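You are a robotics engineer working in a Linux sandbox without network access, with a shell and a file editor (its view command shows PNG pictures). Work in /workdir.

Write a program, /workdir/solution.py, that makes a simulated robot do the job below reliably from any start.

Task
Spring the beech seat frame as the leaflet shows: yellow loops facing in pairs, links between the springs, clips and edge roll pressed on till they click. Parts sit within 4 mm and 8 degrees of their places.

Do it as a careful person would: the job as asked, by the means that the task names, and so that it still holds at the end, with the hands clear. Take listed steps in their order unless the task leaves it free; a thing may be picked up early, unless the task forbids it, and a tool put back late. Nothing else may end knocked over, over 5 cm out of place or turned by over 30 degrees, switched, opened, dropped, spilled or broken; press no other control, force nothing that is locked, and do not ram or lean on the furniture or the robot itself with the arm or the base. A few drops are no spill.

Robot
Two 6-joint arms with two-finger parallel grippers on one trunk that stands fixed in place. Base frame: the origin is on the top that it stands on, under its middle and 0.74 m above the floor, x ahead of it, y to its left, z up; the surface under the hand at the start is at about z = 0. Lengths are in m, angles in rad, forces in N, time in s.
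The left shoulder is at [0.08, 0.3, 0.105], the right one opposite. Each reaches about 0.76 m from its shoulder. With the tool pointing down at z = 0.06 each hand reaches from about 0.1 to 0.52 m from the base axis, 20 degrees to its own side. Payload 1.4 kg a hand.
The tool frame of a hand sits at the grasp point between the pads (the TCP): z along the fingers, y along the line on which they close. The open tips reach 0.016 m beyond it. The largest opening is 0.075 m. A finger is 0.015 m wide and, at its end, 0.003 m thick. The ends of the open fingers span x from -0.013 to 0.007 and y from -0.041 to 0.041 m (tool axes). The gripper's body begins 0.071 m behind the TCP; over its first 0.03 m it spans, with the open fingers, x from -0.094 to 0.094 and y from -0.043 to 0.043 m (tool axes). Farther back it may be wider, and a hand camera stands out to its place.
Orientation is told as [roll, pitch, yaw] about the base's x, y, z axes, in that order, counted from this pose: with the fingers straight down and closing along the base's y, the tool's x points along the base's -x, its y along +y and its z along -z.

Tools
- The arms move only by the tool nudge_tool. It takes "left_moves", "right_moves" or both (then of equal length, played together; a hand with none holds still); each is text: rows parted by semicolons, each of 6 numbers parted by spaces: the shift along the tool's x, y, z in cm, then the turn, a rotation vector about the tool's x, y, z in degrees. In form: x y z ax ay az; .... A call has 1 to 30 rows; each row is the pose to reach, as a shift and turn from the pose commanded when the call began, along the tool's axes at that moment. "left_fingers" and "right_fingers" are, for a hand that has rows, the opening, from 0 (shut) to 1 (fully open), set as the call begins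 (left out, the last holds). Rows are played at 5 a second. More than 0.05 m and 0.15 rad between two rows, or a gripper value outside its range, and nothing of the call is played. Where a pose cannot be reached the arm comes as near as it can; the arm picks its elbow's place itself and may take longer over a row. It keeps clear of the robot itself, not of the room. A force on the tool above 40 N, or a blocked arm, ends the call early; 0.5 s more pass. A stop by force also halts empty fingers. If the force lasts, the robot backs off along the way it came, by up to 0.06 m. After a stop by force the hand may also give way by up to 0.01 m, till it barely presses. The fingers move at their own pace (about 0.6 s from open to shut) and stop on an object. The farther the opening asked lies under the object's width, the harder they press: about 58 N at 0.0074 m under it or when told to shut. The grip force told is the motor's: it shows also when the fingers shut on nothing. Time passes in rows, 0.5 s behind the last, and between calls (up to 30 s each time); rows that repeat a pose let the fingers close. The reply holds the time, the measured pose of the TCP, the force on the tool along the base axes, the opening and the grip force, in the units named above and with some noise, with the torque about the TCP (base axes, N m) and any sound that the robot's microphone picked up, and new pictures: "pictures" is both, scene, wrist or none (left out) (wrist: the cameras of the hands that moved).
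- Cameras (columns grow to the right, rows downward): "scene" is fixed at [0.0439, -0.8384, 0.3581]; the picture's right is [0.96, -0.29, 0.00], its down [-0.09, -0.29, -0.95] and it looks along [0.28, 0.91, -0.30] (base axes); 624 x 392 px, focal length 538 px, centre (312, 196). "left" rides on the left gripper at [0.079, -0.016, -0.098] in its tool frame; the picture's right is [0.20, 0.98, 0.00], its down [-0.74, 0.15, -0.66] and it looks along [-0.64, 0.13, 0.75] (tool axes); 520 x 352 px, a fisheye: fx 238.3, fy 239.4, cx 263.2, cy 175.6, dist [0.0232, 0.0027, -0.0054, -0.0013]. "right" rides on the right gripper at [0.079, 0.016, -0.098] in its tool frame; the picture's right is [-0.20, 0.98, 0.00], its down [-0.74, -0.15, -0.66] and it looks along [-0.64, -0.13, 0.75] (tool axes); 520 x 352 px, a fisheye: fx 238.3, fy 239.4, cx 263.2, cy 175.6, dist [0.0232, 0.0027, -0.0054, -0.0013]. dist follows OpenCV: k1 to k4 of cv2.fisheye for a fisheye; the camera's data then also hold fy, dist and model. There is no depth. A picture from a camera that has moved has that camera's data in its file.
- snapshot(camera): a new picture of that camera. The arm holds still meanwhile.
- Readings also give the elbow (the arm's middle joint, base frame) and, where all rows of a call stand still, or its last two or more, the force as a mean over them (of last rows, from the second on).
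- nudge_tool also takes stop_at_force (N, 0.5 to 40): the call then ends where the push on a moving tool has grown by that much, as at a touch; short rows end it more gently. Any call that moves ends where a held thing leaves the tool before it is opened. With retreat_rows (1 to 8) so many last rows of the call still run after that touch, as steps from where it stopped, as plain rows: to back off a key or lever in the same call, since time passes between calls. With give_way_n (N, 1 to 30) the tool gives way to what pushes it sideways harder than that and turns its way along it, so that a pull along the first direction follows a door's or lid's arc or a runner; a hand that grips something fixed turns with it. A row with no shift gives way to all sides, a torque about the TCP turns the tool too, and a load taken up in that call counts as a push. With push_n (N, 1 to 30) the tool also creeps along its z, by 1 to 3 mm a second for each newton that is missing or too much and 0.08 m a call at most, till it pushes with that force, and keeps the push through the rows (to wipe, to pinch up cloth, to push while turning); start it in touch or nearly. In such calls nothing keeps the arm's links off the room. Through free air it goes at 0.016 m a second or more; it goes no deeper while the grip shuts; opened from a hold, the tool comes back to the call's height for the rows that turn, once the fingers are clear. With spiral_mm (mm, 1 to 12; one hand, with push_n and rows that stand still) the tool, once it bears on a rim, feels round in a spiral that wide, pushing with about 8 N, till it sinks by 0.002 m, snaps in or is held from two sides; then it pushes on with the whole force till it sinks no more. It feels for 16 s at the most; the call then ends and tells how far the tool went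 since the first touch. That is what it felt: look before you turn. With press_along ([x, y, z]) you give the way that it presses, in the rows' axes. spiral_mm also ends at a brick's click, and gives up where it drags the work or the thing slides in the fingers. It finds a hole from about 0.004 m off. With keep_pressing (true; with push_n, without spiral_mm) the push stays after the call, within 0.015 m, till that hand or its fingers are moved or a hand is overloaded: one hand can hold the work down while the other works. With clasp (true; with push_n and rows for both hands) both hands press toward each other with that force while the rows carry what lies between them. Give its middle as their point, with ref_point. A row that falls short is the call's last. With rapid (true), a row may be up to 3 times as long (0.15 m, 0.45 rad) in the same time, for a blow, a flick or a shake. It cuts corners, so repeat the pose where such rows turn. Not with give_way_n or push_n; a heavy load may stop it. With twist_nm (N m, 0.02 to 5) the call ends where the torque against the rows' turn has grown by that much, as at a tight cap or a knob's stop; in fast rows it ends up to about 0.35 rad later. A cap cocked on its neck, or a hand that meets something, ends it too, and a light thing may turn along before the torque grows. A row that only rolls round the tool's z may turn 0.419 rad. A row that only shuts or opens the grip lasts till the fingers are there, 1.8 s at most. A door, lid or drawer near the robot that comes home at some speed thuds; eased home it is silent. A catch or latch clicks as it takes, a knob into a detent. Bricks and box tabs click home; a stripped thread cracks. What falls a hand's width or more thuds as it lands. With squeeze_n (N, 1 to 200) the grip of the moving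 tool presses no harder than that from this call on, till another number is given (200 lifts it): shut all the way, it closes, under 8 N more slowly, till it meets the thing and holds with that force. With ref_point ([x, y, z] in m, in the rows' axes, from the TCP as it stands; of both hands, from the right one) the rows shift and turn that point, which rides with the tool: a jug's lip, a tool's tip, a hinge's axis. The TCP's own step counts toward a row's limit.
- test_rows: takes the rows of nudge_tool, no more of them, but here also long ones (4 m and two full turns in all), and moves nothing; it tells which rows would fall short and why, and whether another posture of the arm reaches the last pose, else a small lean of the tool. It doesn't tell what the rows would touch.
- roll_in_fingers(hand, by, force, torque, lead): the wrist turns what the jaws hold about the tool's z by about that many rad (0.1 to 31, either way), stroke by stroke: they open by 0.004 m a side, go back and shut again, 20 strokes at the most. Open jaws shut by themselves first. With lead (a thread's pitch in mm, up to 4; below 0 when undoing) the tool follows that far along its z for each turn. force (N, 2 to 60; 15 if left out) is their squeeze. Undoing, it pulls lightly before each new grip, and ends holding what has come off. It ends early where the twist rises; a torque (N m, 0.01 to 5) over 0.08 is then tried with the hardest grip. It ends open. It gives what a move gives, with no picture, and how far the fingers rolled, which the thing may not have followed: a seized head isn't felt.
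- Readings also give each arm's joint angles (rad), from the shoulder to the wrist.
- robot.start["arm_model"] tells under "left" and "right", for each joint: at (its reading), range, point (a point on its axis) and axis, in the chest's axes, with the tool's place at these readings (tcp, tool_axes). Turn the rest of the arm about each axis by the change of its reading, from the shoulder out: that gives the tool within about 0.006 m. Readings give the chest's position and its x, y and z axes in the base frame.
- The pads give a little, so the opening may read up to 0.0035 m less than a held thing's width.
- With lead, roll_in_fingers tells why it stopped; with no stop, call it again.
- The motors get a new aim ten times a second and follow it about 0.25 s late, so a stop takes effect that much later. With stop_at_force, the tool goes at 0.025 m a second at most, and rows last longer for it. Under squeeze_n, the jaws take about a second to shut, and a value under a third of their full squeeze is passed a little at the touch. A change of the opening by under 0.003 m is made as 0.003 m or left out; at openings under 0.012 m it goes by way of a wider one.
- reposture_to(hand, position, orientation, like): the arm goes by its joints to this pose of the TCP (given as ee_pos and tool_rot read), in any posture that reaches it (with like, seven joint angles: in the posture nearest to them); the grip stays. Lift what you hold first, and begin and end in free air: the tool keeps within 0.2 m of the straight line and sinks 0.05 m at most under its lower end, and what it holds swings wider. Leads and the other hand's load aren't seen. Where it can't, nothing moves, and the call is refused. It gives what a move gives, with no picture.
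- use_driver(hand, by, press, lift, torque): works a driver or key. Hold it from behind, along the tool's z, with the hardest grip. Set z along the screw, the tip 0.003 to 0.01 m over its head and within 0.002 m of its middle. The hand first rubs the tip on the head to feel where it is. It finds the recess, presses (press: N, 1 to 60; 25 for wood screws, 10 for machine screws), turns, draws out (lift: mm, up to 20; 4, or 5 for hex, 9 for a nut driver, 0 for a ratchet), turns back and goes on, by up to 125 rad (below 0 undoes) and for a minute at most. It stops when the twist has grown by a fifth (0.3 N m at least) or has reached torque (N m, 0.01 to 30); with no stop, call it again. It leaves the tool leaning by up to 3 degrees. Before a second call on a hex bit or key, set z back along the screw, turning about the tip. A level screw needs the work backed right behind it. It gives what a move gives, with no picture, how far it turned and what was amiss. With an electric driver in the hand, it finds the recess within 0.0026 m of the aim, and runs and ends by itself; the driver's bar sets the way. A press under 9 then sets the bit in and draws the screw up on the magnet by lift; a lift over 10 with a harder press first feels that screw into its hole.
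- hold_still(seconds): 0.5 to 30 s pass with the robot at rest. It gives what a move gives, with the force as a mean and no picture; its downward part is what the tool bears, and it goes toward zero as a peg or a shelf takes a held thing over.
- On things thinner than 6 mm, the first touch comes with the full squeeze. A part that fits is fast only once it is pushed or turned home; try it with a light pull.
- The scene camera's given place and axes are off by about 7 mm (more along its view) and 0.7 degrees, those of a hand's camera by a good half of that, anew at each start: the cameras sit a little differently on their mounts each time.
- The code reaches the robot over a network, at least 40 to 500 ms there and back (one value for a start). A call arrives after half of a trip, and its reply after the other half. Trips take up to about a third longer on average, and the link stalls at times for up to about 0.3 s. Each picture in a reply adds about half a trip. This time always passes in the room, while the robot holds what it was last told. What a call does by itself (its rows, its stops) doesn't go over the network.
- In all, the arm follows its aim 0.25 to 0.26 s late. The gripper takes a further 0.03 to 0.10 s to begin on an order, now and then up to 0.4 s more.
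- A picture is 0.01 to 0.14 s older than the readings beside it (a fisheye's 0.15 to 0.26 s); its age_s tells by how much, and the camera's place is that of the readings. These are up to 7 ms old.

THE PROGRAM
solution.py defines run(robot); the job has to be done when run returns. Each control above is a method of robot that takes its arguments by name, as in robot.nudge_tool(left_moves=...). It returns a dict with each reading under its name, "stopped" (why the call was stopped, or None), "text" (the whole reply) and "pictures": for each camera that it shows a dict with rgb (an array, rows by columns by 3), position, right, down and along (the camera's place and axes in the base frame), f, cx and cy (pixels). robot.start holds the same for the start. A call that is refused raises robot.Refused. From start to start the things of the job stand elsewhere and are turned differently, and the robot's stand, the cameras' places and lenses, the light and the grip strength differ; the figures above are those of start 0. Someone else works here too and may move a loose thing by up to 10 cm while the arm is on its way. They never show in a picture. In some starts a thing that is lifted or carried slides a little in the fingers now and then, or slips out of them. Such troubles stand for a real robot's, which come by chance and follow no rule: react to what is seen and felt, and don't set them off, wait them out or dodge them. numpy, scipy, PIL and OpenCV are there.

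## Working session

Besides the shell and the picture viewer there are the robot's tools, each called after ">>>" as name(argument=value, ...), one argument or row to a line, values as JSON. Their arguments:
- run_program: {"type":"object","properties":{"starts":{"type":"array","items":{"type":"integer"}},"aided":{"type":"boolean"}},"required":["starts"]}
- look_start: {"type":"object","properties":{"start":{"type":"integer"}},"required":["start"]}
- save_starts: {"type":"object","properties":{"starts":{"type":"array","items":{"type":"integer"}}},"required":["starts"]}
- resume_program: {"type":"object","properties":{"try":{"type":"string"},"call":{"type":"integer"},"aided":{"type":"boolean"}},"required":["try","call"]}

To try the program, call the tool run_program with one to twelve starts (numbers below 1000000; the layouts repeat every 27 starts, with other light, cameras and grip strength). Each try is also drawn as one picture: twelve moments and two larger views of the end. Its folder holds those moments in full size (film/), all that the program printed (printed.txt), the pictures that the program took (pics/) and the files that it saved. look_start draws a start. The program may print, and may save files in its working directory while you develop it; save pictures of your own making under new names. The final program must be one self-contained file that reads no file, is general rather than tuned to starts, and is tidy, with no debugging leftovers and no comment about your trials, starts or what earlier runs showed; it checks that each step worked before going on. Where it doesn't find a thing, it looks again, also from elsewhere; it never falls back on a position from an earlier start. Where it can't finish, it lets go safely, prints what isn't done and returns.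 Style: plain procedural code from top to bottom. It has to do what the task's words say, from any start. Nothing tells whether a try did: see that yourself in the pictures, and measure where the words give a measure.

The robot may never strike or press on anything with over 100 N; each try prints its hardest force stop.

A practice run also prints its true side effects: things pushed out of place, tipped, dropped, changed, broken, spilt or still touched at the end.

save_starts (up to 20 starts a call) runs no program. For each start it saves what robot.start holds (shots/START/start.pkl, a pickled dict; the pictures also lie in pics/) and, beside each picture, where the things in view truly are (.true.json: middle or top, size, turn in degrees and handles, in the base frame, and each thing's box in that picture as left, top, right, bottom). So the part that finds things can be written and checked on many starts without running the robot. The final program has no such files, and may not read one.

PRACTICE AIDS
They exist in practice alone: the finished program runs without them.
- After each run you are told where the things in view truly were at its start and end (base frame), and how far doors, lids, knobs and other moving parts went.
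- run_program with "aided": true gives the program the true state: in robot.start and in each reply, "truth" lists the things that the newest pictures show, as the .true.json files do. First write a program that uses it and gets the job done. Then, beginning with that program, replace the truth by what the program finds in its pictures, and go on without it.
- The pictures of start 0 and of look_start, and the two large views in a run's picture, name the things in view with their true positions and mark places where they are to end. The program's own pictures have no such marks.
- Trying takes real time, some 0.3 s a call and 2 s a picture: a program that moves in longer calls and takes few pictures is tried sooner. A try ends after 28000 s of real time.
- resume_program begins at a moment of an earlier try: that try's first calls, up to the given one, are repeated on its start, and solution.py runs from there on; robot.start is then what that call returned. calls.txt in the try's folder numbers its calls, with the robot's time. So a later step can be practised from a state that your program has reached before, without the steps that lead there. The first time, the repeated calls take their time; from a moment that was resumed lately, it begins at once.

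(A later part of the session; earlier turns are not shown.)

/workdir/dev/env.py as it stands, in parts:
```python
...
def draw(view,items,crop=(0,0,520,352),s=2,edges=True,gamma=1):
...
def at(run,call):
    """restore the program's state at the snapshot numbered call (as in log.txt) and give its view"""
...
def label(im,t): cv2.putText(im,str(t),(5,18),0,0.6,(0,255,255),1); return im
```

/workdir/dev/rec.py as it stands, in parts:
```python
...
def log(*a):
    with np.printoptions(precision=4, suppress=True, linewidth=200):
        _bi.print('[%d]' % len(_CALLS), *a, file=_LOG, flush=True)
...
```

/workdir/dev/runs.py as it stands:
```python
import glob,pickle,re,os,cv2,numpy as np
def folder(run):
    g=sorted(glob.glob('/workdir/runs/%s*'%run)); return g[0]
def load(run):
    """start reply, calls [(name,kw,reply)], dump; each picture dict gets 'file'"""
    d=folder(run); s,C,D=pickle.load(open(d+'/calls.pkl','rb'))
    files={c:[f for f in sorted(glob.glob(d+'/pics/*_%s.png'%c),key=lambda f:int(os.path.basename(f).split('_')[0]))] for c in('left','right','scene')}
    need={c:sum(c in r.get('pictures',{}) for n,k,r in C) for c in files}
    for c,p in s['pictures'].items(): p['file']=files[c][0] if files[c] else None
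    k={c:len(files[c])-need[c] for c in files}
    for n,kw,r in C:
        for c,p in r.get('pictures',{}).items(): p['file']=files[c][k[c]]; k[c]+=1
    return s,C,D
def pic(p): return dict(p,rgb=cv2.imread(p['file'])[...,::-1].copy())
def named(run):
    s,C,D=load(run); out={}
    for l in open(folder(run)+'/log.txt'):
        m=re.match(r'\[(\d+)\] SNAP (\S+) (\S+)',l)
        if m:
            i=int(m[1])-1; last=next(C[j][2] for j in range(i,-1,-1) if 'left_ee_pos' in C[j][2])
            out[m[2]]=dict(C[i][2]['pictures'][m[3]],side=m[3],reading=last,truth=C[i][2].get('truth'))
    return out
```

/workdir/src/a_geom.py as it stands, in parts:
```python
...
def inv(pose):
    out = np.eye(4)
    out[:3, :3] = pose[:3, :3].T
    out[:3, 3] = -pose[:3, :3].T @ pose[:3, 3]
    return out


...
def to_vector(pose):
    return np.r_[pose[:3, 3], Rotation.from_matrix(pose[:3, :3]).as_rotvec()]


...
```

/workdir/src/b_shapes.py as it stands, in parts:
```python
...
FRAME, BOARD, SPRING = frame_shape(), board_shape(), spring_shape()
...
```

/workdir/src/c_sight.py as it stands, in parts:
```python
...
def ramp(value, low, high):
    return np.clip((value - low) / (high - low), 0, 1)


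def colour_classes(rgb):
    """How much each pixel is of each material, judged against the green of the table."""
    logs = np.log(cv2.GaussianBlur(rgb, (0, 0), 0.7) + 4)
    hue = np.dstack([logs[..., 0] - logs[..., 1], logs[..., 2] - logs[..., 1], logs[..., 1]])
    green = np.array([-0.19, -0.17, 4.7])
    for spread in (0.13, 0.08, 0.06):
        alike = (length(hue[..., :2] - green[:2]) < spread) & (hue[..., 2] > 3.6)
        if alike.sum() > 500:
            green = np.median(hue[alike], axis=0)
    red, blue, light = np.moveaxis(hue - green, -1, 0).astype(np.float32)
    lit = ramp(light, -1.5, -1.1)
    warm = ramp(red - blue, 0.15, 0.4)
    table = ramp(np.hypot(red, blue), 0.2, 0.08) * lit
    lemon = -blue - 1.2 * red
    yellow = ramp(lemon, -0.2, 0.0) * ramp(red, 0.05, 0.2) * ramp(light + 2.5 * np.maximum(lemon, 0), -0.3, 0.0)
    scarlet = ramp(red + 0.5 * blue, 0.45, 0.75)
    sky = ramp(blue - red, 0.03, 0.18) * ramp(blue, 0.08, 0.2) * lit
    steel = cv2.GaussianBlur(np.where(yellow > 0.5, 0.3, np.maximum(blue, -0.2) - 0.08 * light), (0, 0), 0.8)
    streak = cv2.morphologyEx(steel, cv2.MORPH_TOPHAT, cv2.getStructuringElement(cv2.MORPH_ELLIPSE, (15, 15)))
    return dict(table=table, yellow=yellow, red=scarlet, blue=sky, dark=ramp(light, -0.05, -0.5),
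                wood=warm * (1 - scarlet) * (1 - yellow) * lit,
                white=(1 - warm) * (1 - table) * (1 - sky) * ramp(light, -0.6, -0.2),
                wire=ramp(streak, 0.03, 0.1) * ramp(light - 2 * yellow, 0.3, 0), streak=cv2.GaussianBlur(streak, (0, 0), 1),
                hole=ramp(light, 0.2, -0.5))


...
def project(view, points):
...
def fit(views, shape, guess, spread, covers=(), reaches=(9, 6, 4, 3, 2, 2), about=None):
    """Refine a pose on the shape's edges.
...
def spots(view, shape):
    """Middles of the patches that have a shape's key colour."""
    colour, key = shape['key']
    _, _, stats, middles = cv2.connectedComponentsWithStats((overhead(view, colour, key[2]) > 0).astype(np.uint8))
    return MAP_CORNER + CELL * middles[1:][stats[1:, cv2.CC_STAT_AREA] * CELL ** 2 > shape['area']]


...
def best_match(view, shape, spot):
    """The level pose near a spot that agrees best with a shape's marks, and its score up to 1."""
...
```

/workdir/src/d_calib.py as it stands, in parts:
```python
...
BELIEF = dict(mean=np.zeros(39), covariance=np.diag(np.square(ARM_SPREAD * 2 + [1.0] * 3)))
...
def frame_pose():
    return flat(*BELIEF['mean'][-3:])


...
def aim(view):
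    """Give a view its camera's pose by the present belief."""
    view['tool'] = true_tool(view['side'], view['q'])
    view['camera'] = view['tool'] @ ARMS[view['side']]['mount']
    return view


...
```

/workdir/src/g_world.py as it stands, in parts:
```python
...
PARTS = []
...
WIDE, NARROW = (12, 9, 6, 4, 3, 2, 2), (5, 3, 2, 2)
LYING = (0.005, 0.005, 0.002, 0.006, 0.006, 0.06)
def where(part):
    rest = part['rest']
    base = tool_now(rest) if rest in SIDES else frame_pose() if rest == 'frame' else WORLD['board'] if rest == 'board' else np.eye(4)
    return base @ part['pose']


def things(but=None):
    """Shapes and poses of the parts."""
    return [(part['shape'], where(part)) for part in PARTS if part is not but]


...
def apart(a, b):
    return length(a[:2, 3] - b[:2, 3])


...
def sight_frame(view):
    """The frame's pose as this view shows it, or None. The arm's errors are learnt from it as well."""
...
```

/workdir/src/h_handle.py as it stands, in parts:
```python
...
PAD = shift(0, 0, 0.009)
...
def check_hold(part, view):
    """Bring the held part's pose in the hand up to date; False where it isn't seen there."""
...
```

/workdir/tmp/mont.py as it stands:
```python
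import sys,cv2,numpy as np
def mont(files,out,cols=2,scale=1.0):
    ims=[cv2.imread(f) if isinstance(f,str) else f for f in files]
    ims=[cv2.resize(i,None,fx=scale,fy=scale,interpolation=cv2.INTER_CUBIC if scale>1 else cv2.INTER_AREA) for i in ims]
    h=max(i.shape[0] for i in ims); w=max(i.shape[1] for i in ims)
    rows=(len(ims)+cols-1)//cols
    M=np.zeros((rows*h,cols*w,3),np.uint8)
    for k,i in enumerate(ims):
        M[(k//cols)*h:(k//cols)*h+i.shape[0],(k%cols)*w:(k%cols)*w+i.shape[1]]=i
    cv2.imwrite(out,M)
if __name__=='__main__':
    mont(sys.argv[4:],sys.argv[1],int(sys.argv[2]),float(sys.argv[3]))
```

```bash
cd /workdir; cat > tmp/lg.sh <<'E'
#!/bin/sh
# compact log: lg.sh RUN [from] [to]
awk -v a=${2:-0} -v b=${3:-9999} '{n=substr($1,2)+0} n>=a && n<=b' runs/$1/log.txt | grep -v -E "learn .* chi [0-9]\.[0-9] share (0\.[89]|1)" | sed -E 's/ +/ /g; s/\[ /[/g; s/ \]/]/g' | cut -c1-${W:-130}
E
chmod +x tmp/lg.sh; tmp/lg.sh 019_start2 37 400 | grep -v -E "held|DOWN|PRESS (5|10) " | head -150
```

```text
[40] track spring [(0.96, 189, 0.65, 3), (0.97, 111, 0.58, 87), (0.96, 189, 0.65, 3)]
[42] PICK spring left off [-0.5 0.5 0.1 0.7 -0.2 -3.5] width 0.0279 55.4
[45] ALIGN 1.3 depth -9.4 [-0.9 -0.8 13.9 -7.1 -1.5 1.3]
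[47] ALIGN 0.3 depth 4.0 [0.1 0. 0.5 -0.5 -8.9 2.6]
[47] END [0.1 0. 0.5 -0.5 -8.9 2.6]
[50] relocate 0.98 197 [0.2 -0. 0.3 -0.7 -13.8 3.9]
[50] ===== spring left cost 0.0 True width 0.0285 lean -0 [0.296 0.381 0.051] [-0.093 0.]
[52] track spring [(0.98, 187, 0.63, 4), (0.97, 105, 0.62, 84), (0.98, 187, 0.63, 4)]
[54] PICK spring left off [0.2 -0.2 0.7 -1.1 2.8 5.7] width 0.0275 56.1
[57] ALIGN 0.7 depth -11.0 [-0.1 -0.2 15.5 -4.1 0.1 6.7]
[59] ALIGN 0.6 depth 3.6 [0.4 0.4 0.9 0.8 -9.4 0.7]
[59] END [0.4 0.4 0.9 0.8 -9.4 0.7]
[62] relocate 0.98 197 [0.5 0.3 0.4 -2.1 -10. 2.2]
[62] ===== spring left cost 2.9 False width 0.0285 lean 5 [0.476 0.417 0.053] [0.093 0.]
[64] track spring [(0.98, 190, 0.66, 4), (0.98, 190, 0.66, 4)]
[66] PICK spring left off [-0.8 -0.5 1.9 1.3 0.5 -2.7] width 0.0275 56.2
[71] ===== spring left cost 0.4 True width 0.0285 lean 10 [0.465 0.424 -1.454] [0.093 0.]
[74] track spring [(0.99, 190, 0.61, 2), (0.99, 190, 0.61, 2)]
[76] PICK spring left off [0.5 0.5 1.6 -6.7 2. 2.] width 0.0275 56.2
[80] ALIGN 2.2 depth -9.8 [1.5 -1.6 14.3 0.1 -5.6 -1.]
[82] ALIGN 1.0 depth 2.6 [-0.1 -1. 1.9 0.1 4.2 2.5]
[84] ALIGN 0.6 depth 3.6 [-0.4 0.1 0.9 -1.2 -5.5 -1.6]
[84] END [-0.4 0.1 0.9 -1.2 -5.5 -1.6]
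[87] relocate 1.0 199 [-0.4 0.1 0.3 0.6 -2.7 -0.8]
[87] ===== spring left cost 2.0 True width 0.0285 lean -25 [0.208 0.369 -0.102] [-0.031 0.]
[90] track spring [(0.99, 176, 0.61, 4), (0.99, 176, 0.61, 4)]
[92] PICK spring left off [-0. -0.1 -0.1 1.5 2.9 2.6] width 0.0275 55.9
[96] ALIGN 2.8 depth -9.7 [-0.1 2.8 14.2 4. 3.2 0.7]
[98] ALIGN 1.4 depth 4.1 [-1. 0.7 0.4 0.6 0.5 2.4]
[98] END [-1. 0.7 0.4 0.6 0.5 2.4]
[101] relocate 0.99 186 [-1. 0.8 0.4 0.8 -6.3 2.6]
[101] ===== clip right cost 4.3 False width 0.016 lean -20 [0.196 -0.315 0.037] [-0.031 0.1103]
[104] track board [(0.76, 427, 0.84, 4), (0.81, 464, 0.82, 3)]
[104] relocate 0.94 51 [-0.1 -0.1 -0.1 -1.9 -0.2 -0.7]
[106] PICK clip right off [-0.2 -0.2 0. 0.1 -2.3 1.3] width 0.015 56.3
[110] ALIGN 1.3 depth -8.0 [1. 0.8 22. 14.3 6.5 2.]
[112] ALIGN 1.1 depth 7.8 [0.8 -0.7 6.2 0.6 1.5 2.2]
[113] END [-0.4 0.4 1.6 -1.6 1.2 -2.3]
[116] relocate 0.78 32 [0.8 -0.9 -0.8 -1.2 1.5 6.8]
[116] ===== clip left cost 0.2 True width 0.016 lean 10 [0.258 0.15 3.136] [-0.093 0.1103]
[120] relocate 0.94 48 [0.1 -1. -0.6 0.5 -6.7 -1.8]
[122] PICK clip left off [0.6 1.1 0.7 -3.9 2.2 -1.9] width 0.015 56.3
[125] ALIGN 2.2 depth -8.5 [-0.3 2.2 22.5 -1.3 -15.3 -4.8]
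[127] ALIGN 0.9 depth 6.8 [-0.9 -0.3 7.2 4.5 7.3 1.8]
[133] TEXT ['heard: snap'] None
[133] PRESS 16 [0.1, -0.41, 13.71] z 28.8
[134] END [-0.4 1.4 0.4 4.3 4.8 -1.9]
[137] relocate 0.98 50 [-0.7 -0.1 -0.5 -1.8 -10.5 10.6]
[137] ===== clip right cost 2.9 False width 0.016 lean -0 [0.252 -0.269 0.033] [-0.031 0.1103]
[140] track board [(0.9, 643, 0.81, 3), (0.8, 590, 0.81, 3)]
[140] relocate 0.96 52 [0.1 0. -0. -1.4 0.3 -0.6]
[142] PICK clip right off [1. -0.1 0.1 -0.4 -1.2 2.3] width 0.015 56.3
[145] ALIGN 3.0 depth -11.3 [-0.1 -2.9 25.3 -5.4 -2.1 -2.1]
[147] ALIGN 0.7 depth 8.5 [-0.3 0.6 5.5 -1.3 3.8 0.3]
[148] END [-0.5 -0.3 1.1 -2.1 3.1 1.9]
[151] relocate 0.91 50 [0.9 0.1 -0.6 -5.4 6.7 -5.9]
[151] ===== clip left cost 0.4 True width 0.016 lean 15 [0.257 -0.036 -0.002] [-0.031 0.1103]
[154] relocate 0.96 48 [0.6 0.6 -0.2 7.7 4.2 -3.]
[156] PICK clip left off [-0.1 0.1 2.8 -5.8 2.8 -0.4] width 0.0146 55.7
[159] ALIGN 1.3 depth -8.2 [-1.1 -0.4 22.2 4.4 10.9 -3.6]
[161] ALIGN 1.2 depth 5.3 [1. -0.6 8.7 -6. -7.8 2.9]
[167] PRESS 16 [-3.43, 1.97, 12.31] z 29.2
[169] TEXT ['heard: snap'] None
[169] PRESS 22 [-1.13, 0.54, 18.19] z 27.1
[170] END [1. -0.8 -0.1 -0.2 -2.8 -0.8]
[173] relocate 1.0 49 [1.1 0.3 -0.9 2.8 13.5 9.1]
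[173] ===== clip right cost 1.5 True width 0.016 lean 30 [0.258 -0.404 0.028] [0.031 0.1103]
[176] track board [(0.78, 419, 0.18, 2)]
[176] relocate 0.96 51 [0.2 0. 0.1 0.5 4.4 -0.7]
[178] PICK clip right off [-0.2 0. -0. -3.8 -0.5 0.] width 0.015 55.9
[181] learn right chi 16.7 share 0.99 198
[181] ALIGN 3.4 depth -4.9 [-2.1 2.7 18.9 -6.5 22.8 7.3]
[183] ALIGN 0.5 depth 6.2 [0.3 -0.5 7.8 2.1 -13.1 -1.2]
[189] TEXT ['heard: snap'] None
[189] PRESS 16 [-0.34, -0.32, 14.57] z 29.9
[190] END [-0.9 -0. -0.2 -0.1 1.6 2.3]
[193] relocate 1.0 52 [0.8 0.6 -0.1 5.2 12.9 -3.4]
[193] ===== clip right cost 1.4 True width 0.016 lean -20 [0.196 -0.27 0.03] [-0.093 -0.1103]
[195] track board [(0.89, 341, 0.91, 1), (0.88, 338, 0.91, 1)]
[195] relocate 0.91 48 [-0.1 0.1 -0.2 -1.4 -0.5 1.6]
[197] PICK clip right off [1. -0.1 0.5 -1.6 3.7 -0.9] width 0.015 56.0
[201] ALIGN 1.3 depth -13.1 [0.2 -1.3 27.1 -2.7 5.8 1.]
[203] ALIGN 1.0 depth 5.8 [0.3 -0.9 8.2 -4.4 0.1 -1.]
[209] TEXT ['heard: snap'] None
[209] PRESS 16 [0.15, 1.22, 14.5] z 28.0
[210] END [-1. 0.9 -0.8 -3.2 -5.3 -2.8]
[213] relocate 0.74 31 [1.2 -0.3 -1.9 -5.1 -1. 11.9]
[213] ===== clip right cost 1.0 True width 0.032 lean 10 [0.198 -0.362 0.028] [-0.031 -0.1103]
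[216] track board [(0.95, 459, 0.86, 0), (0.81, 407, 0.74, 46)]
[216] relocate 0.96 55 [-0. -0.1 -0.1 0.6 -0.4 -0.4]
[218] PICK clip right off [0.1 -0.4 0. 0.8 1.3 -2.1] width 0.0309 56.5
[222] ALIGN 1.7 depth -12.6 [-1.7 0.2 26.6 6. 2.6 -1.2]
[224] ALIGN 0.3 depth 7.4 [-0.1 -0.3 6.6 4.3 -2.4 -4.8]
[230] TEXT ['heard: snap'] None
[230] PRESS 16 [-1.73, -2.71, 14.18] z 30.5
[231] END [-0.3 1.9 0.3 2.8 -4.6 -3.9]
[234] relocate 1.0 57 [-0. -0.2 0.1 1. 0.7 -1.8]
[234] ===== clip right cost 0.7 True width 0.016 lean 20 [0.199 -0.408 0.024] [0.093 0.1103]
[237] track board [(0.87, 362, 0.58, 1)]
[237] relocate 0.96 51 [0.1 -0. -0.1 -0.2 3. -3.8]
[239] PICK clip right off [1.8 1.1 0.8 -4. 4.7 0.8] width 0.015 56.1
[242] learn right chi 11.3 share 1.00 280
[242] ALIGN 1.2 depth -12.5 [-0.1 1.2 26.5 -1.7 26.6 -1.4]
[244] learn right chi 14.1 share 1.00 202
[244] ALIGN 0.7 depth 6.2 [-0.1 0.6 7.8 -3. -12.2 -2.2]
[250] PRESS 16 [-0.37, -0.44, 14.4] z 31.3
[252] TEXT ['heard: snap'] None
[252] PRESS 22 [-0.77, -0.21, 20.11] z 29.5
[253] END [-0.2 -0.5 1. 3.4 2.1 -0.6]
[256] relocate 0.98 52 [0.7 0.4 0.4 -4.5 4.7 -2.3]
[256] ===== clip right cost 0.1 True width 0.016 lean 5 [0.253 -0.314 0.029] [0.031 -0.1103]
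[258] track board [(0.95, 348, 0.97, 1), (0.95, 347, 0.97, 1)]
[258] relocate 0.89 47 [-0. -0.2 -0.1 -0.5 0.7 0.9]
[260] PICK clip right off [0.6 -0.6 0. 2.2 3.5 4.9] width 0.015 56.0
[263] ALIGN 0.8 depth -11.8 [0.5 0.6 25.8 -1.1 -2.1 -6.3]
[265] ALIGN 0.9 depth 6.7 [0.6 0.6 7.3 1.3 0.7 -1.1]
[271] TEXT ['heard: snap'] None
[271] PRESS 16 [-0.38, -0.5, 14.22] z 30.5
[272] END [-0.2 -0.2 0.2 2.8 1. 1.6]
[275] relocate 0.91 50 [0.8 -0.1 -0.7 -5.6 8.4 3.7]
[275] ===== clip right cost 0.0 True width 0.016 lean -0 [0.254 -0.36 0.026] [0.093 -0.1103]
[277] track board [(0.98, 275, 0.99, 0), (0.98, 275, 0.98, 0)]
[277] relocate 0.89 48 [0. -0.1 -0.1 -0.7 0.7 -1.7]
[279] PICK clip right off [0.5 0.7 0.6 0.6 4.2 -3.] width 0.015 55.8
[282] ALIGN 1.4 depth -13.1 [1.1 -0.5 27.1 1.1 -8.3 1.6]
[284] ALIGN 0.6 depth 7.2 [0.1 0.5 6.8 -0.2 2.8 5.]
[290] PRESS 16 [-0.21, -0.41, 14.8] z 31.8
[292] TEXT ['heard: snap'] None
[292] PRESS 22 [0.11, 0.31, 21.44] z 30.4
[293] END [0.3 -0.3 0.3 4. 1.8 0.5]
[296] relocate 0.85 46 [1.1 -0.4 -0.9 -5.9 7.2 2.8]
[296] ===== link right cost 1.5 True width 0.018 lean 30 [0.353 -0.394 0.732] [-0.062 0.]
[298] track link [(0.98, 88, 0.91, 3), (0.98, 88, 0.91, 3)]
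[300] PICK link right off [0.9 0.6 0.6 -2.8 0.3 4.2] width 0.0167 55.5
[303] ALIGN 0.4 depth -9.2 [-0.3 -0. 18. 6.4 10.7 4.3]
[305] ALIGN 3.8 depth -0.4 [3.2 -2.4 9.1 -13.8 -19.7 -4.2]
[307] ALIGN 1.0 depth 5.5 [1. 0.1 3.3 0.6 2.3 -2.4]
[308] END [0.1 -0.5 0.9 -1.6 -2.2 -1.7]
[311] relocate 0.88 78 [0.8 -0.2 0.2 5.3 17. -4.5]
[311] ===== link right cost 0.4 True width 0.018 lean 15 [0.404 -0.246 -1.042] [0.062 0.]
[314] track link [(0.96, 85, 0.91, 2), (0.96, 85, 0.91, 2)]
[316] PICK link right off [0.9 -0.3 1.8 5.4 1.2 -0.2] width 0.0167 56.7
[320] ALIGN 0.6 depth -14.0 [0.4 -0.4 22.8 -1.9 7.1 -7.9]
[322] ALIGN 1.7 depth 7.5 [1.6 0.1 1.3 -5.1 2.1 5.6]
[323] END [-0.8 -0.5 -0.5 2.4 1.8 1.]
[326] relocate 0.94 85 [0.4 -0.2 -0.5 -2.5 11.1 -1.9]
[326] ===== link right cost 1.1 True width 0.018 lean 25 [0.548 -0.27 -0.899] [0. 0.0245]
[329] track link [(0.99, 84, 0.92, 2), (0.97, 83, 0.9, 69), (0.99, 83, 0.92, 2)]
[331] PICK link right off [1.8 0. 1.9 0.8 -0.6 -4.] width 0.0167 56.1
[335] ALIGN 1.2 depth -10.6 [1.2 -0. 19.4 4.7 2.6 -1.7]
```

```bash
cd /workdir
tmp/lg.sh 019_start2 350 400 | tail -14; echo; tmp/lg.sh 019_start4 30 400 | tail -32; for s in 0 1; do tmp/lg.sh 019_start$s 30 38 | grep found; done
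```

```text
[362] PICK edge roll right off [0.1 0.6 -0.4 -1.7 0.1 -0.4] width 0.0252 55.8
[366] held 0.9 129 [1.5 0.1 0.2 0.4 27.3 7.6]
[366] ALIGN 2.3 depth -11.1 [-1.7 0.3 23.1 4. 34.2 -10.9]
[368] held 0.79 115 [-0.3 0.4 -0.1 -3. 22.6 -1.7]
[368] ALIGN 3.2 depth -0.5 [2.8 0.3 12.5 -9.3 -14.2 8.7]
[370] held 0.79 116 [-0.4 0.5 -0.1 -3.5 26.1 -2.2]
[370] ALIGN 3.2 depth -0.3 [2.7 -1.3 12.3 -6.1 -12.1 3.5]
[372] held 0.74 108 [-0.4 0.5 -0.1 -3.7 31. -2.4]
[372] ALIGN 3.1 depth -0.3 [2.9 -0.9 12.3 -2.6 -11.2 1.6]
[374] held 0.84 122 [-0.4 0.5 -0.1 -3.9 34.8 -3.1]
[374] ALIGN 3.8 depth -0.4 [3.7 -0.2 12.4 -3.9 -14.3 2.]
[376] held 0.76 109 [-0.5 0.5 -0.2 -4.5 39.4 -3.9]
[376] ALIGN 3.7 depth -0.4 [3.6 -0.4 12.4 -5.6 -15.1 2.2]
[377] INSERT FAILED

[36] found [0.412 -0.238 2.212] 1.0 1.0
[36] found [0.394 -0.351 1.035] 0.97 1.0
[36] found [0.542 -0.283 1.808] 0.88 0.81
[36] found [0.609 -0.205 2.586] 0.65 0.96
[36] found [0.325 -0.119 2.882] 1.0 0.99
[36] found [0.238 -0.3 0.34] 0.93 1.0
[36] ===== spring left cost 0.0 True width 0.0285 lean 5 [0.332 0.42 -0.062] [0.031 0.]
[40] track spring [(0.97, 193, 0.67, 0), (0.97, 193, 0.67, 0), (0.94, 102, 0.87, 83), (0.96, 99, 0.61, 90)]
[42] PICK spring left off [-0.7 0.1 -0.6 0.6 -3.4 -1.3] width 0.0277 51.0
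[45] held 0.94 168 [0.3 -0.1 -0.3 0.7 -4.7 -7.]
[45] ALIGN 3.3 depth -8.3 [-2.8 0.2 12.8 1.1 9.3 5.4]
[47] held 0.94 166 [0. -0. -0.1 1.4 -15.7 -6.3]
[47] ALIGN 0.6 depth 4.3 [-0.1 -0.5 0.2 -1.5 -12. -0.9]
[47] END [-0.1 -0.5 0.2 -1.5 -12. -0.9]
[50] relocate 0.98 197 [-0.1 -0.5 0.2 -1.3 -11.3 0.3]
[50] ===== spring left cost 0.0 True width 0.0285 lean -0 [0.243 0.441 -0.122] [-0.093 0.]
[52] track spring [(0.98, 190, 0.67, 2), (0.98, 190, 0.67, 2)]
[54] PICK spring left off [0.5 -0.5 -0.1 0.6 2.4 2.5] width 0.0274 50.4
[57] held 0.96 173 [1.1 -0.3 -0. 40.6 -3.3 -6.7]
[57] ALIGN 1.6 depth -11.1 [-0.5 1.1 15.6 -36.5 0.6 8.4]
[59] held 0.93 169 [0.8 -0.3 0.2 38.7 -13.5 -6.6]
[59] ALIGN 1.3 depth 4.1 [1.3 0. 0.4 0.1 -11.7 -0.6]
[59] END [1.3 0. 0.4 0.1 -11.7 -0.6]
[62] relocate 0.98 197 [1. -0.2 0.3 -0.4 -8.6 1.]
[62] ===== spring left cost 2.5 False width 0.0285 lean -0 [0.415 0.423 -0.025] [-0.031 0.]
[64] track spring [(0.97, 189, 0.67, 1), (0.97, 189, 0.67, 1)]
[66] PICK spring left off [-0.2 -0.1 -1. -0.4 3. 2.7] width 0.0277 50.6
[71] ===== spring left cost 0.0 True width 0.0285 lean -0 [0.227 0.442 1.984] [-0.031 0.]
[74] track spring [(0.99, 188, 0.6, 0), (0.99, 188, 0.6, 0)]
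[76] PICK spring left off [0.4 -0.2 -0.2 0.5 0.1 -1.9] width 0.0277 51.3
[79] held 0.22 36 [-1.8 -0.3 -0.4 19.2 -18.2 -7.7]
[79] INSERT FAILED
[36] found [0.248 0.482 -0.123] 0.7 0.96
[36] found [0.332 0.482 0.033] 0.63 0.89
[36] found [0.424 0.504 -3.092] 0.64 0.64
[36] found [0.371 -0.208 1.591] 1.0 1.0
[36] found [0.426 -0.157 -1.747] 1.0 0.95
[36] found [0.563 -0.193 3.093] 0.8 1.0
[36] found [0.485 -0.163 1.835] 1.0 0.71
[36] found [0.495 -0.083 0.07] 1.0 0.98
[36] found [0.285 -0.266 0.015] 0.81 1.0
[36] found [0.133 0.561 -0.471] 0.73 0.92
[36] found [0.311 0.574 -0.52] 0.56 0.97
[36] found [0.426 0.614 0.008] 0.53 0.74
[36] found [0.447 -0.207 -2.129] 1.0 0.98
[36] found [0.566 -0.11 -2.659] 0.95 0.97
[36] found [0.428 -0.062 -1.337] 0.91 0.97
[36] found [0.492 -0.086 1.721] 0.76 0.95
[36] found [0.394 0.021 0.013] 0.88 0.92
[36] found [0.252 -0.121 -2.929] 0.83 0.85
```

```bash
cd /workdir; grep "=== edge" runs/019_start2/log.txt; cat > tmp/w6.py <<'E'
exec(open('/workdir/dev/env.py').read())
# w6.py run:call ... : overlay of the belief
ims=[]; s=float(os.environ.get('S',1.5)); crop=eval(os.environ.get('CROP','(0,0,520,290)'))
log=lambda *a:None
for a in sys.argv[1:]:
    r,cs=a.split(':')
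    for c in cs.split(','):
        v=at(r,int(c)); it=[]
        if os.environ.get('OV','1')=='1':
            it=[(FRAME,frame_pose(),things())]+[(p['shape'],where(p)) for p in PARTS if p['rest']==v['side']]
        ims.append(label(draw(v,it,s=s,crop=crop),'%s %d'%(r,v['call'])))
mont(ims,'tmp/m.png',int(os.environ.get('COLS',2)),1)
E
python3 tmp/w6.py 019_start4:57,79 019_start2:366,376
```

```text
[356] ===== edge roll right cost 0.2 True width 0.025 lean 10 [ 0.437 -0.178  0.052] [ 0.    -0.146]
[358] ===== edge roll right cost 0.2 True width 0.025 lean 10 [ 0.459 -0.178  0.046] [ 0.    -0.146]
```

View /workdir/tmp/m.png

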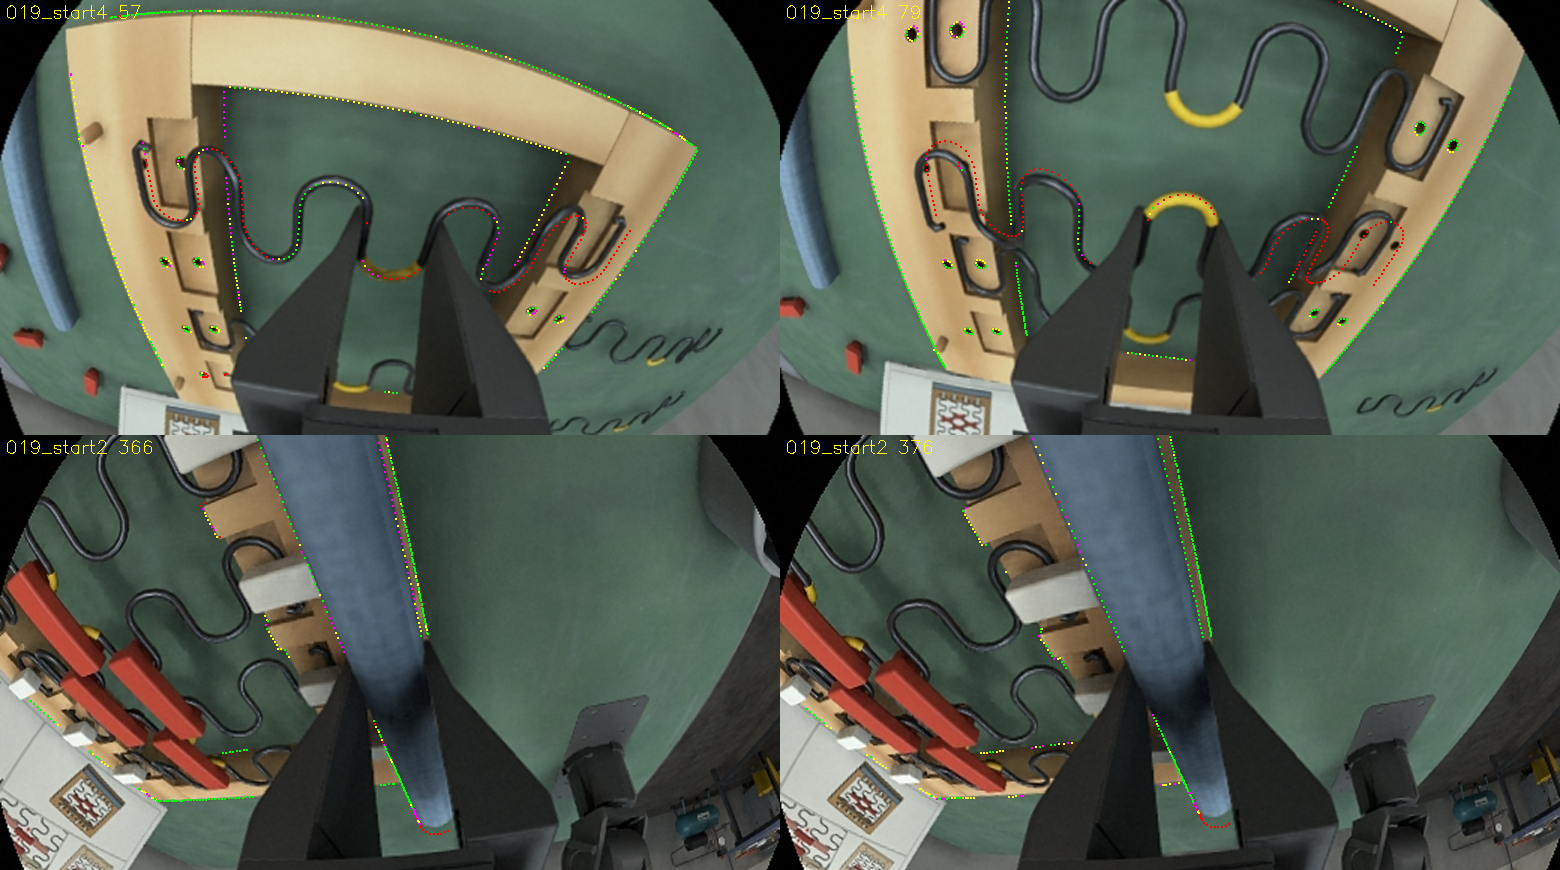

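```bash
cd /workdir; for s in 0 1 2; do grep held runs/019_start$s/log.txt | head -40 | sed -E 's/ +/ /g; s/held //' | awk 'NR%2==1' | tr '\n' ' '; echo; echo; done; grep -A3 "=== edge" runs/019_start2/log.txt | cut -c1-150; cat > tmp/w7.py <<'E'
exec(open('/workdir/dev/env.py').read())
log=lambda *a:None
for c in (45,57,79):
    v=at('019_start4',c); p=[p for p in PARTS if p['rest']==v['side']][0]; T=v['tool']
    f=fit([v],p['shape'],T@p['gripped'],(0.004,0.001,0.004,0.1,0.1,0.03),reaches=(16,)+WIDE,about=T@PAD)
    print(c,f['share'],to_vector(inv(T@PAD)@f['pose']@inv(p['gripped'])@PAD)*1e3)
s,C,D=runs.load('019_start4')
print([(i+1,c[2]['left_grip_width']) for i,c in enumerate(C) if 40<i and 'left_grip_width' in c[2]])
E
python3 tmp/w7.py
```

```text
[47] 0.98 157 [ -3.8 -0.1 1.1 5.6 -14.9 0. ] [59] 0.99 162 [ 0. 0.1 -0. -0.1 3.4 -1.5] [71] 0.98 176 [ 1.6 -0.1 -0.6 -2.1 -14.2 0.6] [75] 0.97 174 [ 1.4 -0.1 -0.4 -1.1 -20.1 -0.3] 

[45] 0.98 173 [ -0.3 -0. -0.9 -0.5 -12.4 -0.1] [57] 0.97 175 [ 0.8 -0. -0.3 0.5 -13. 0.5] [80] 0.94 150 [-3.6 -0. 0.1 -2.6 33.1 -0.1] 

[45] 0.95 175 [ 0.5 -0.1 -0.2 2.3 -7.3 -2.9] [57] 0.98 174 [ 0. -0.1 -0.5 1.5 -4.1 -3.6] [80] 0.91 151 [ 0.2 0.1 -0.6 -2.1 0.2 3.4] [84] 0.91 150 [ 0.2 0. -0.6 2.3 2.7 0.5] [98] 0.97 179 [ 1.1 0. -0.1 2. 7.4 3.5] [112] 0.87 20 [-1.4 0. -0. -0.1 -0.6 0.6] [127] 0.83 25 [-0.4 -0. -0.1 -0.6 -1. -0.1] [147] 0.64 18 [-1. 0.1 -0. 0. -1.3 0.4] [161] 0.94 31 [ 0.5 0. -0.1 -0.3 -4. 0.2] [183] 0.85 34 [ 0.9 0. 0.1 -0.1 3.8 0.1] [203] 0.79 22 [ 0.7 -0.3 0.1 0.7 1.9 -0.5] [224] 0.68 34 [ 0.4 0. 0.1 0.4 2.5 -0.6] [244] 0.66 25 [-0.1 0.1 0. 0.1 -1.4 -0.1] [265] 0.74 23 [-0.3 0. 0.1 -0.6 4. 0.3] [284] 0.63 19 [-0.2 0. 0. -0.2 2.8 0.1] [305] 0.96 52 [ 0.8 0.1 0. -0.9 0.5 0.6] [320] 0.98 55 [-0.1 0. 0. 0.3 2.6 0.5] [335] 1.0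 59 [-0.1 0.2 0. 0.3 -3.6 1.3] [350] 0.86 48 [-0.4 0. -0.1 -0.7 5.1 -0.3] [366] 0.9 129 [ 1.5 0.1 0.2 0.4 27.3 7.6] 

[356] ===== edge roll right cost 0.2 True width 0.025 lean 10 [ 0.437 -0.178  0.052] [ 0.    -0.146]
[358] track edge roll [(0.98, 209, 0.73, 2), (0.88, 191, 0.98, 21)]
[358] PICK FAILED
[358] ===== edge roll right cost 0.2 True width 0.025 lean 10 [ 0.459 -0.178  0.046] [ 0.    -0.146]
[360] track edge roll [(0.95, 194, 0.79, 16), (0.87, 182, 0.96, 4)]
[362] PICK edge roll right off [ 0.1  0.6 -0.4 -1.7  0.1 -0.4] width 0.0252 55.8
[366] learn right chi 2.1 share 0.97 195
45 0.9382022471910112 [ 0.3  -0.09 -0.36  0.25 -5.06 -7.69]
57 0.9615384615384616 [ 1.08 -0.15 -0.05 43.96 -3.28 -5.06]
79 0.9259259259259259 [-2.97 -0.07  2.24 71.01 21.77 -6.38]
[(42, 0.0277), (43, 0.0277), (44, 0.0277), (46, 0.0277), (48, 0.0376), (49, 0.0376), (51, 0.0429), (53, 0.0429), (54, 0.0274), (55, 0.0274), (56, 0.0274), (58, 0.0274), (60, 0.0372), (61, 0.0372), (63, 0.0426), (65, 0.0426), (66, 0.0277), (67, 0.0277), (68, 0.0277), (69, 0.0277), (70, 0.0376), (71, 0.0376), (72, 0.0426), (73, 0.0426), (75, 0.0426), (76, 0.0277), (77, 0.0277), (78, 0.0274)]
```

```bash
cd /workdir; cat > tmp/t5.py <<'E'
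exec(open('/workdir/dev/env.py').read())
log=lambda *a:None
src=open('src/c_sight.py').read()
import re
for coef,lo,hi in eval(sys.argv[1]):
    exec(src.replace('0.08 * light','%f * light'%coef).replace('ramp(streak, 0.03, 0.1)','ramp(streak, %f, %f)'%(lo,hi)))
    print('coef',coef,lo,hi)
    for st in (0,1,2,4):
        r='019_start%d'%st; s,C,D=runs.load(r); calls=[i for i,_ in D['views']]; at(r,calls[16]); B=dict(BELIEF); F=[]
        for c in calls[:16]:
            v=at(r,c); BELIEF.update(B); aim(v)
            for sp in spots(v,SPRING):
                X,sc=best_match(v,SPRING,sp)
                if sc>0.3: f=fit([v],SPRING,X,LYING,reaches=NARROW); F.append(dict(f,score=sc))
        out=[]; P=[]
        for f in sorted(F,key=lambda f:-f['score']*f['share']):
            if all(apart(f['pose'],p)>0.025 for p in P): P.append(f['pose']); out.append('%.2f,%.2f %.2f/%.2f'%(*f['pose'][:2,3],f['score'],f['share']))
        cl=[]
        for c in calls[16:28]:
            v=at(r,c); p=min([p for p in PARTS if p['shape'] is SPRING],key=lambda p:apart(where(p),v['tool'])); cl.append(fit([v],SPRING,where(p),[.003]*3+[.05]*3,reaches=WIDE)['share'])
        print(' ',st,' | '.join(out[:7]),' close %.2f'%np.mean(cl))
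E
python3 tmp/t5.py "[(0.08,.03,.1),(0.16,.03,.1),(0.16,.02,.08),(0.25,.04,.12)]"
```

```text
coef 0.08 0.03 0.1
  0 0.25,0.48 0.70/0.96 | 0.33,0.48 0.63/0.89 | 0.42,0.50 0.64/0.64 | 0.50,0.47 0.56/0.40 | 0.51,0.50 0.35/0.11  close 0.98
  1 0.13,0.56 0.73/0.92 | 0.31,0.57 0.56/0.97 | 0.43,0.61 0.53/0.74 | 0.55,0.60 0.55/0.40 | 0.58,0.58 0.33/0.02  close 0.98
  2 0.30,0.38 0.78/0.96 | 0.21,0.37 0.76/0.97 | 0.39,0.38 0.74/0.95 | 0.48,0.42 0.68/0.78  close 0.96
  4 0.24,0.44 0.74/0.99 | 0.33,0.42 0.77/0.85 | 0.41,0.42 0.77/0.68 | 0.58,0.51 0.61/0.50  close 0.97
coef 0.16 0.03 0.1
  0 0.25,0.48 0.84/0.95 | 0.42,0.50 0.76/0.91 | 0.33,0.48 0.82/0.82 | 0.50,0.47 0.71/0.80  close 0.96
  1 0.13,0.56 0.80/0.98 | 0.43,0.61 0.61/0.97 | 0.31,0.57 0.58/0.99 | 0.55,0.60 0.67/0.82 | 0.58,0.58 0.36/0.09  close 0.95
  2 0.39,0.38 0.92/0.95 | 0.30,0.38 0.85/0.99 | 0.21,0.37 0.81/0.99 | 0.48,0.42 0.83/0.94  close 0.95
  4 0.33,0.42 0.89/0.98 | 0.41,0.42 0.89/0.95 | 0.24,0.44 0.78/0.99 | 0.58,0.51 0.78/0.88 | 0.45,0.41 0.30/0.26  close 0.96
coef 0.16 0.02 0.08
  0 0.25,0.48 0.87/0.95 | 0.42,0.50 0.86/0.91 | 0.33,0.48 0.79/0.95 | 0.50,0.47 0.84/0.80  close 0.96
  1 0.13,0.56 0.86/0.98 | 0.55,0.60 0.77/0.82 | 0.43,0.61 0.65/0.97 | 0.31,0.57 0.60/0.99  close 0.95
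  2 0.39,0.38 0.96/0.95 | 0.30,0.38 0.88/0.99 | 0.48,0.42 0.90/0.94 | 0.21,0.37 0.84/0.99  close 0.95
  4 0.33,0.42 0.93/0.98 | 0.41,0.42 0.95/0.95 | 0.24,0.44 0.82/0.99 | 0.58,0.51 0.89/0.88 | 0.45,0.41 0.32/0.34  close 0.96
coef 0.25 0.04 0.12
  0 0.25,0.48 0.85/0.95 | 0.33,0.48 0.85/0.95 | 0.42,0.50 0.78/0.96 | 0.50,0.47 0.75/0.97  close 0.93
  1 0.13,0.56 0.79/0.97 | 0.42,0.61 0.71/0.94 | 0.55,0.60 0.71/0.93 | 0.31,0.57 0.58/0.99  close 0.93
  2 0.39,0.38 0.95/0.99 | 0.30,0.38 0.86/0.99 | 0.48,0.42 0.86/0.98 | 0.21,0.37 0.79/0.98  close 0.94
  4 0.33,0.42 0.90/0.99 | 0.41,0.42 0.92/0.97 | 0.58,0.51 0.82/0.96 | 0.24,0.44 0.80/0.96 | 0.45,0.41 0.30/0.28  close 0.93
```

```bash
cd /workdir; sed -i 's/0.08 \* light/0.16 * light/; s/ramp(streak, 0.03, 0.1)/ramp(streak, 0.02, 0.08)/' src/c_sight.py; cat > tmp/w8.py <<'E'
exec(open('/workdir/dev/env.py').read())
log=lambda *a:None; ims=[]
for a in sys.argv[1:]:
    r,cs=a.split(':')
    for c in cs.split(','):
        v=at(r,int(c)); p=[p for p in PARTS if p['rest']==v['side']][0]; sight_frame(v); check_hold(p,v)
        u=project(v,(v['tool']@PAD)[:3,3]).astype(int); R=int(os.environ.get('R',50))
        ims.append(label(draw(v,[(p['shape'],where(p))],s=190/R,crop=(u[0]-R,max(0,u[1]-R),u[0]+R,max(0,u[1]-R)+2*R)),v['call']))
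mont(ims,'tmp/m.png',4,1)
E
python3 tmp/w8.py 019_start2:110,145,181,201,222,242,263,282
```

```text
(no output)
```

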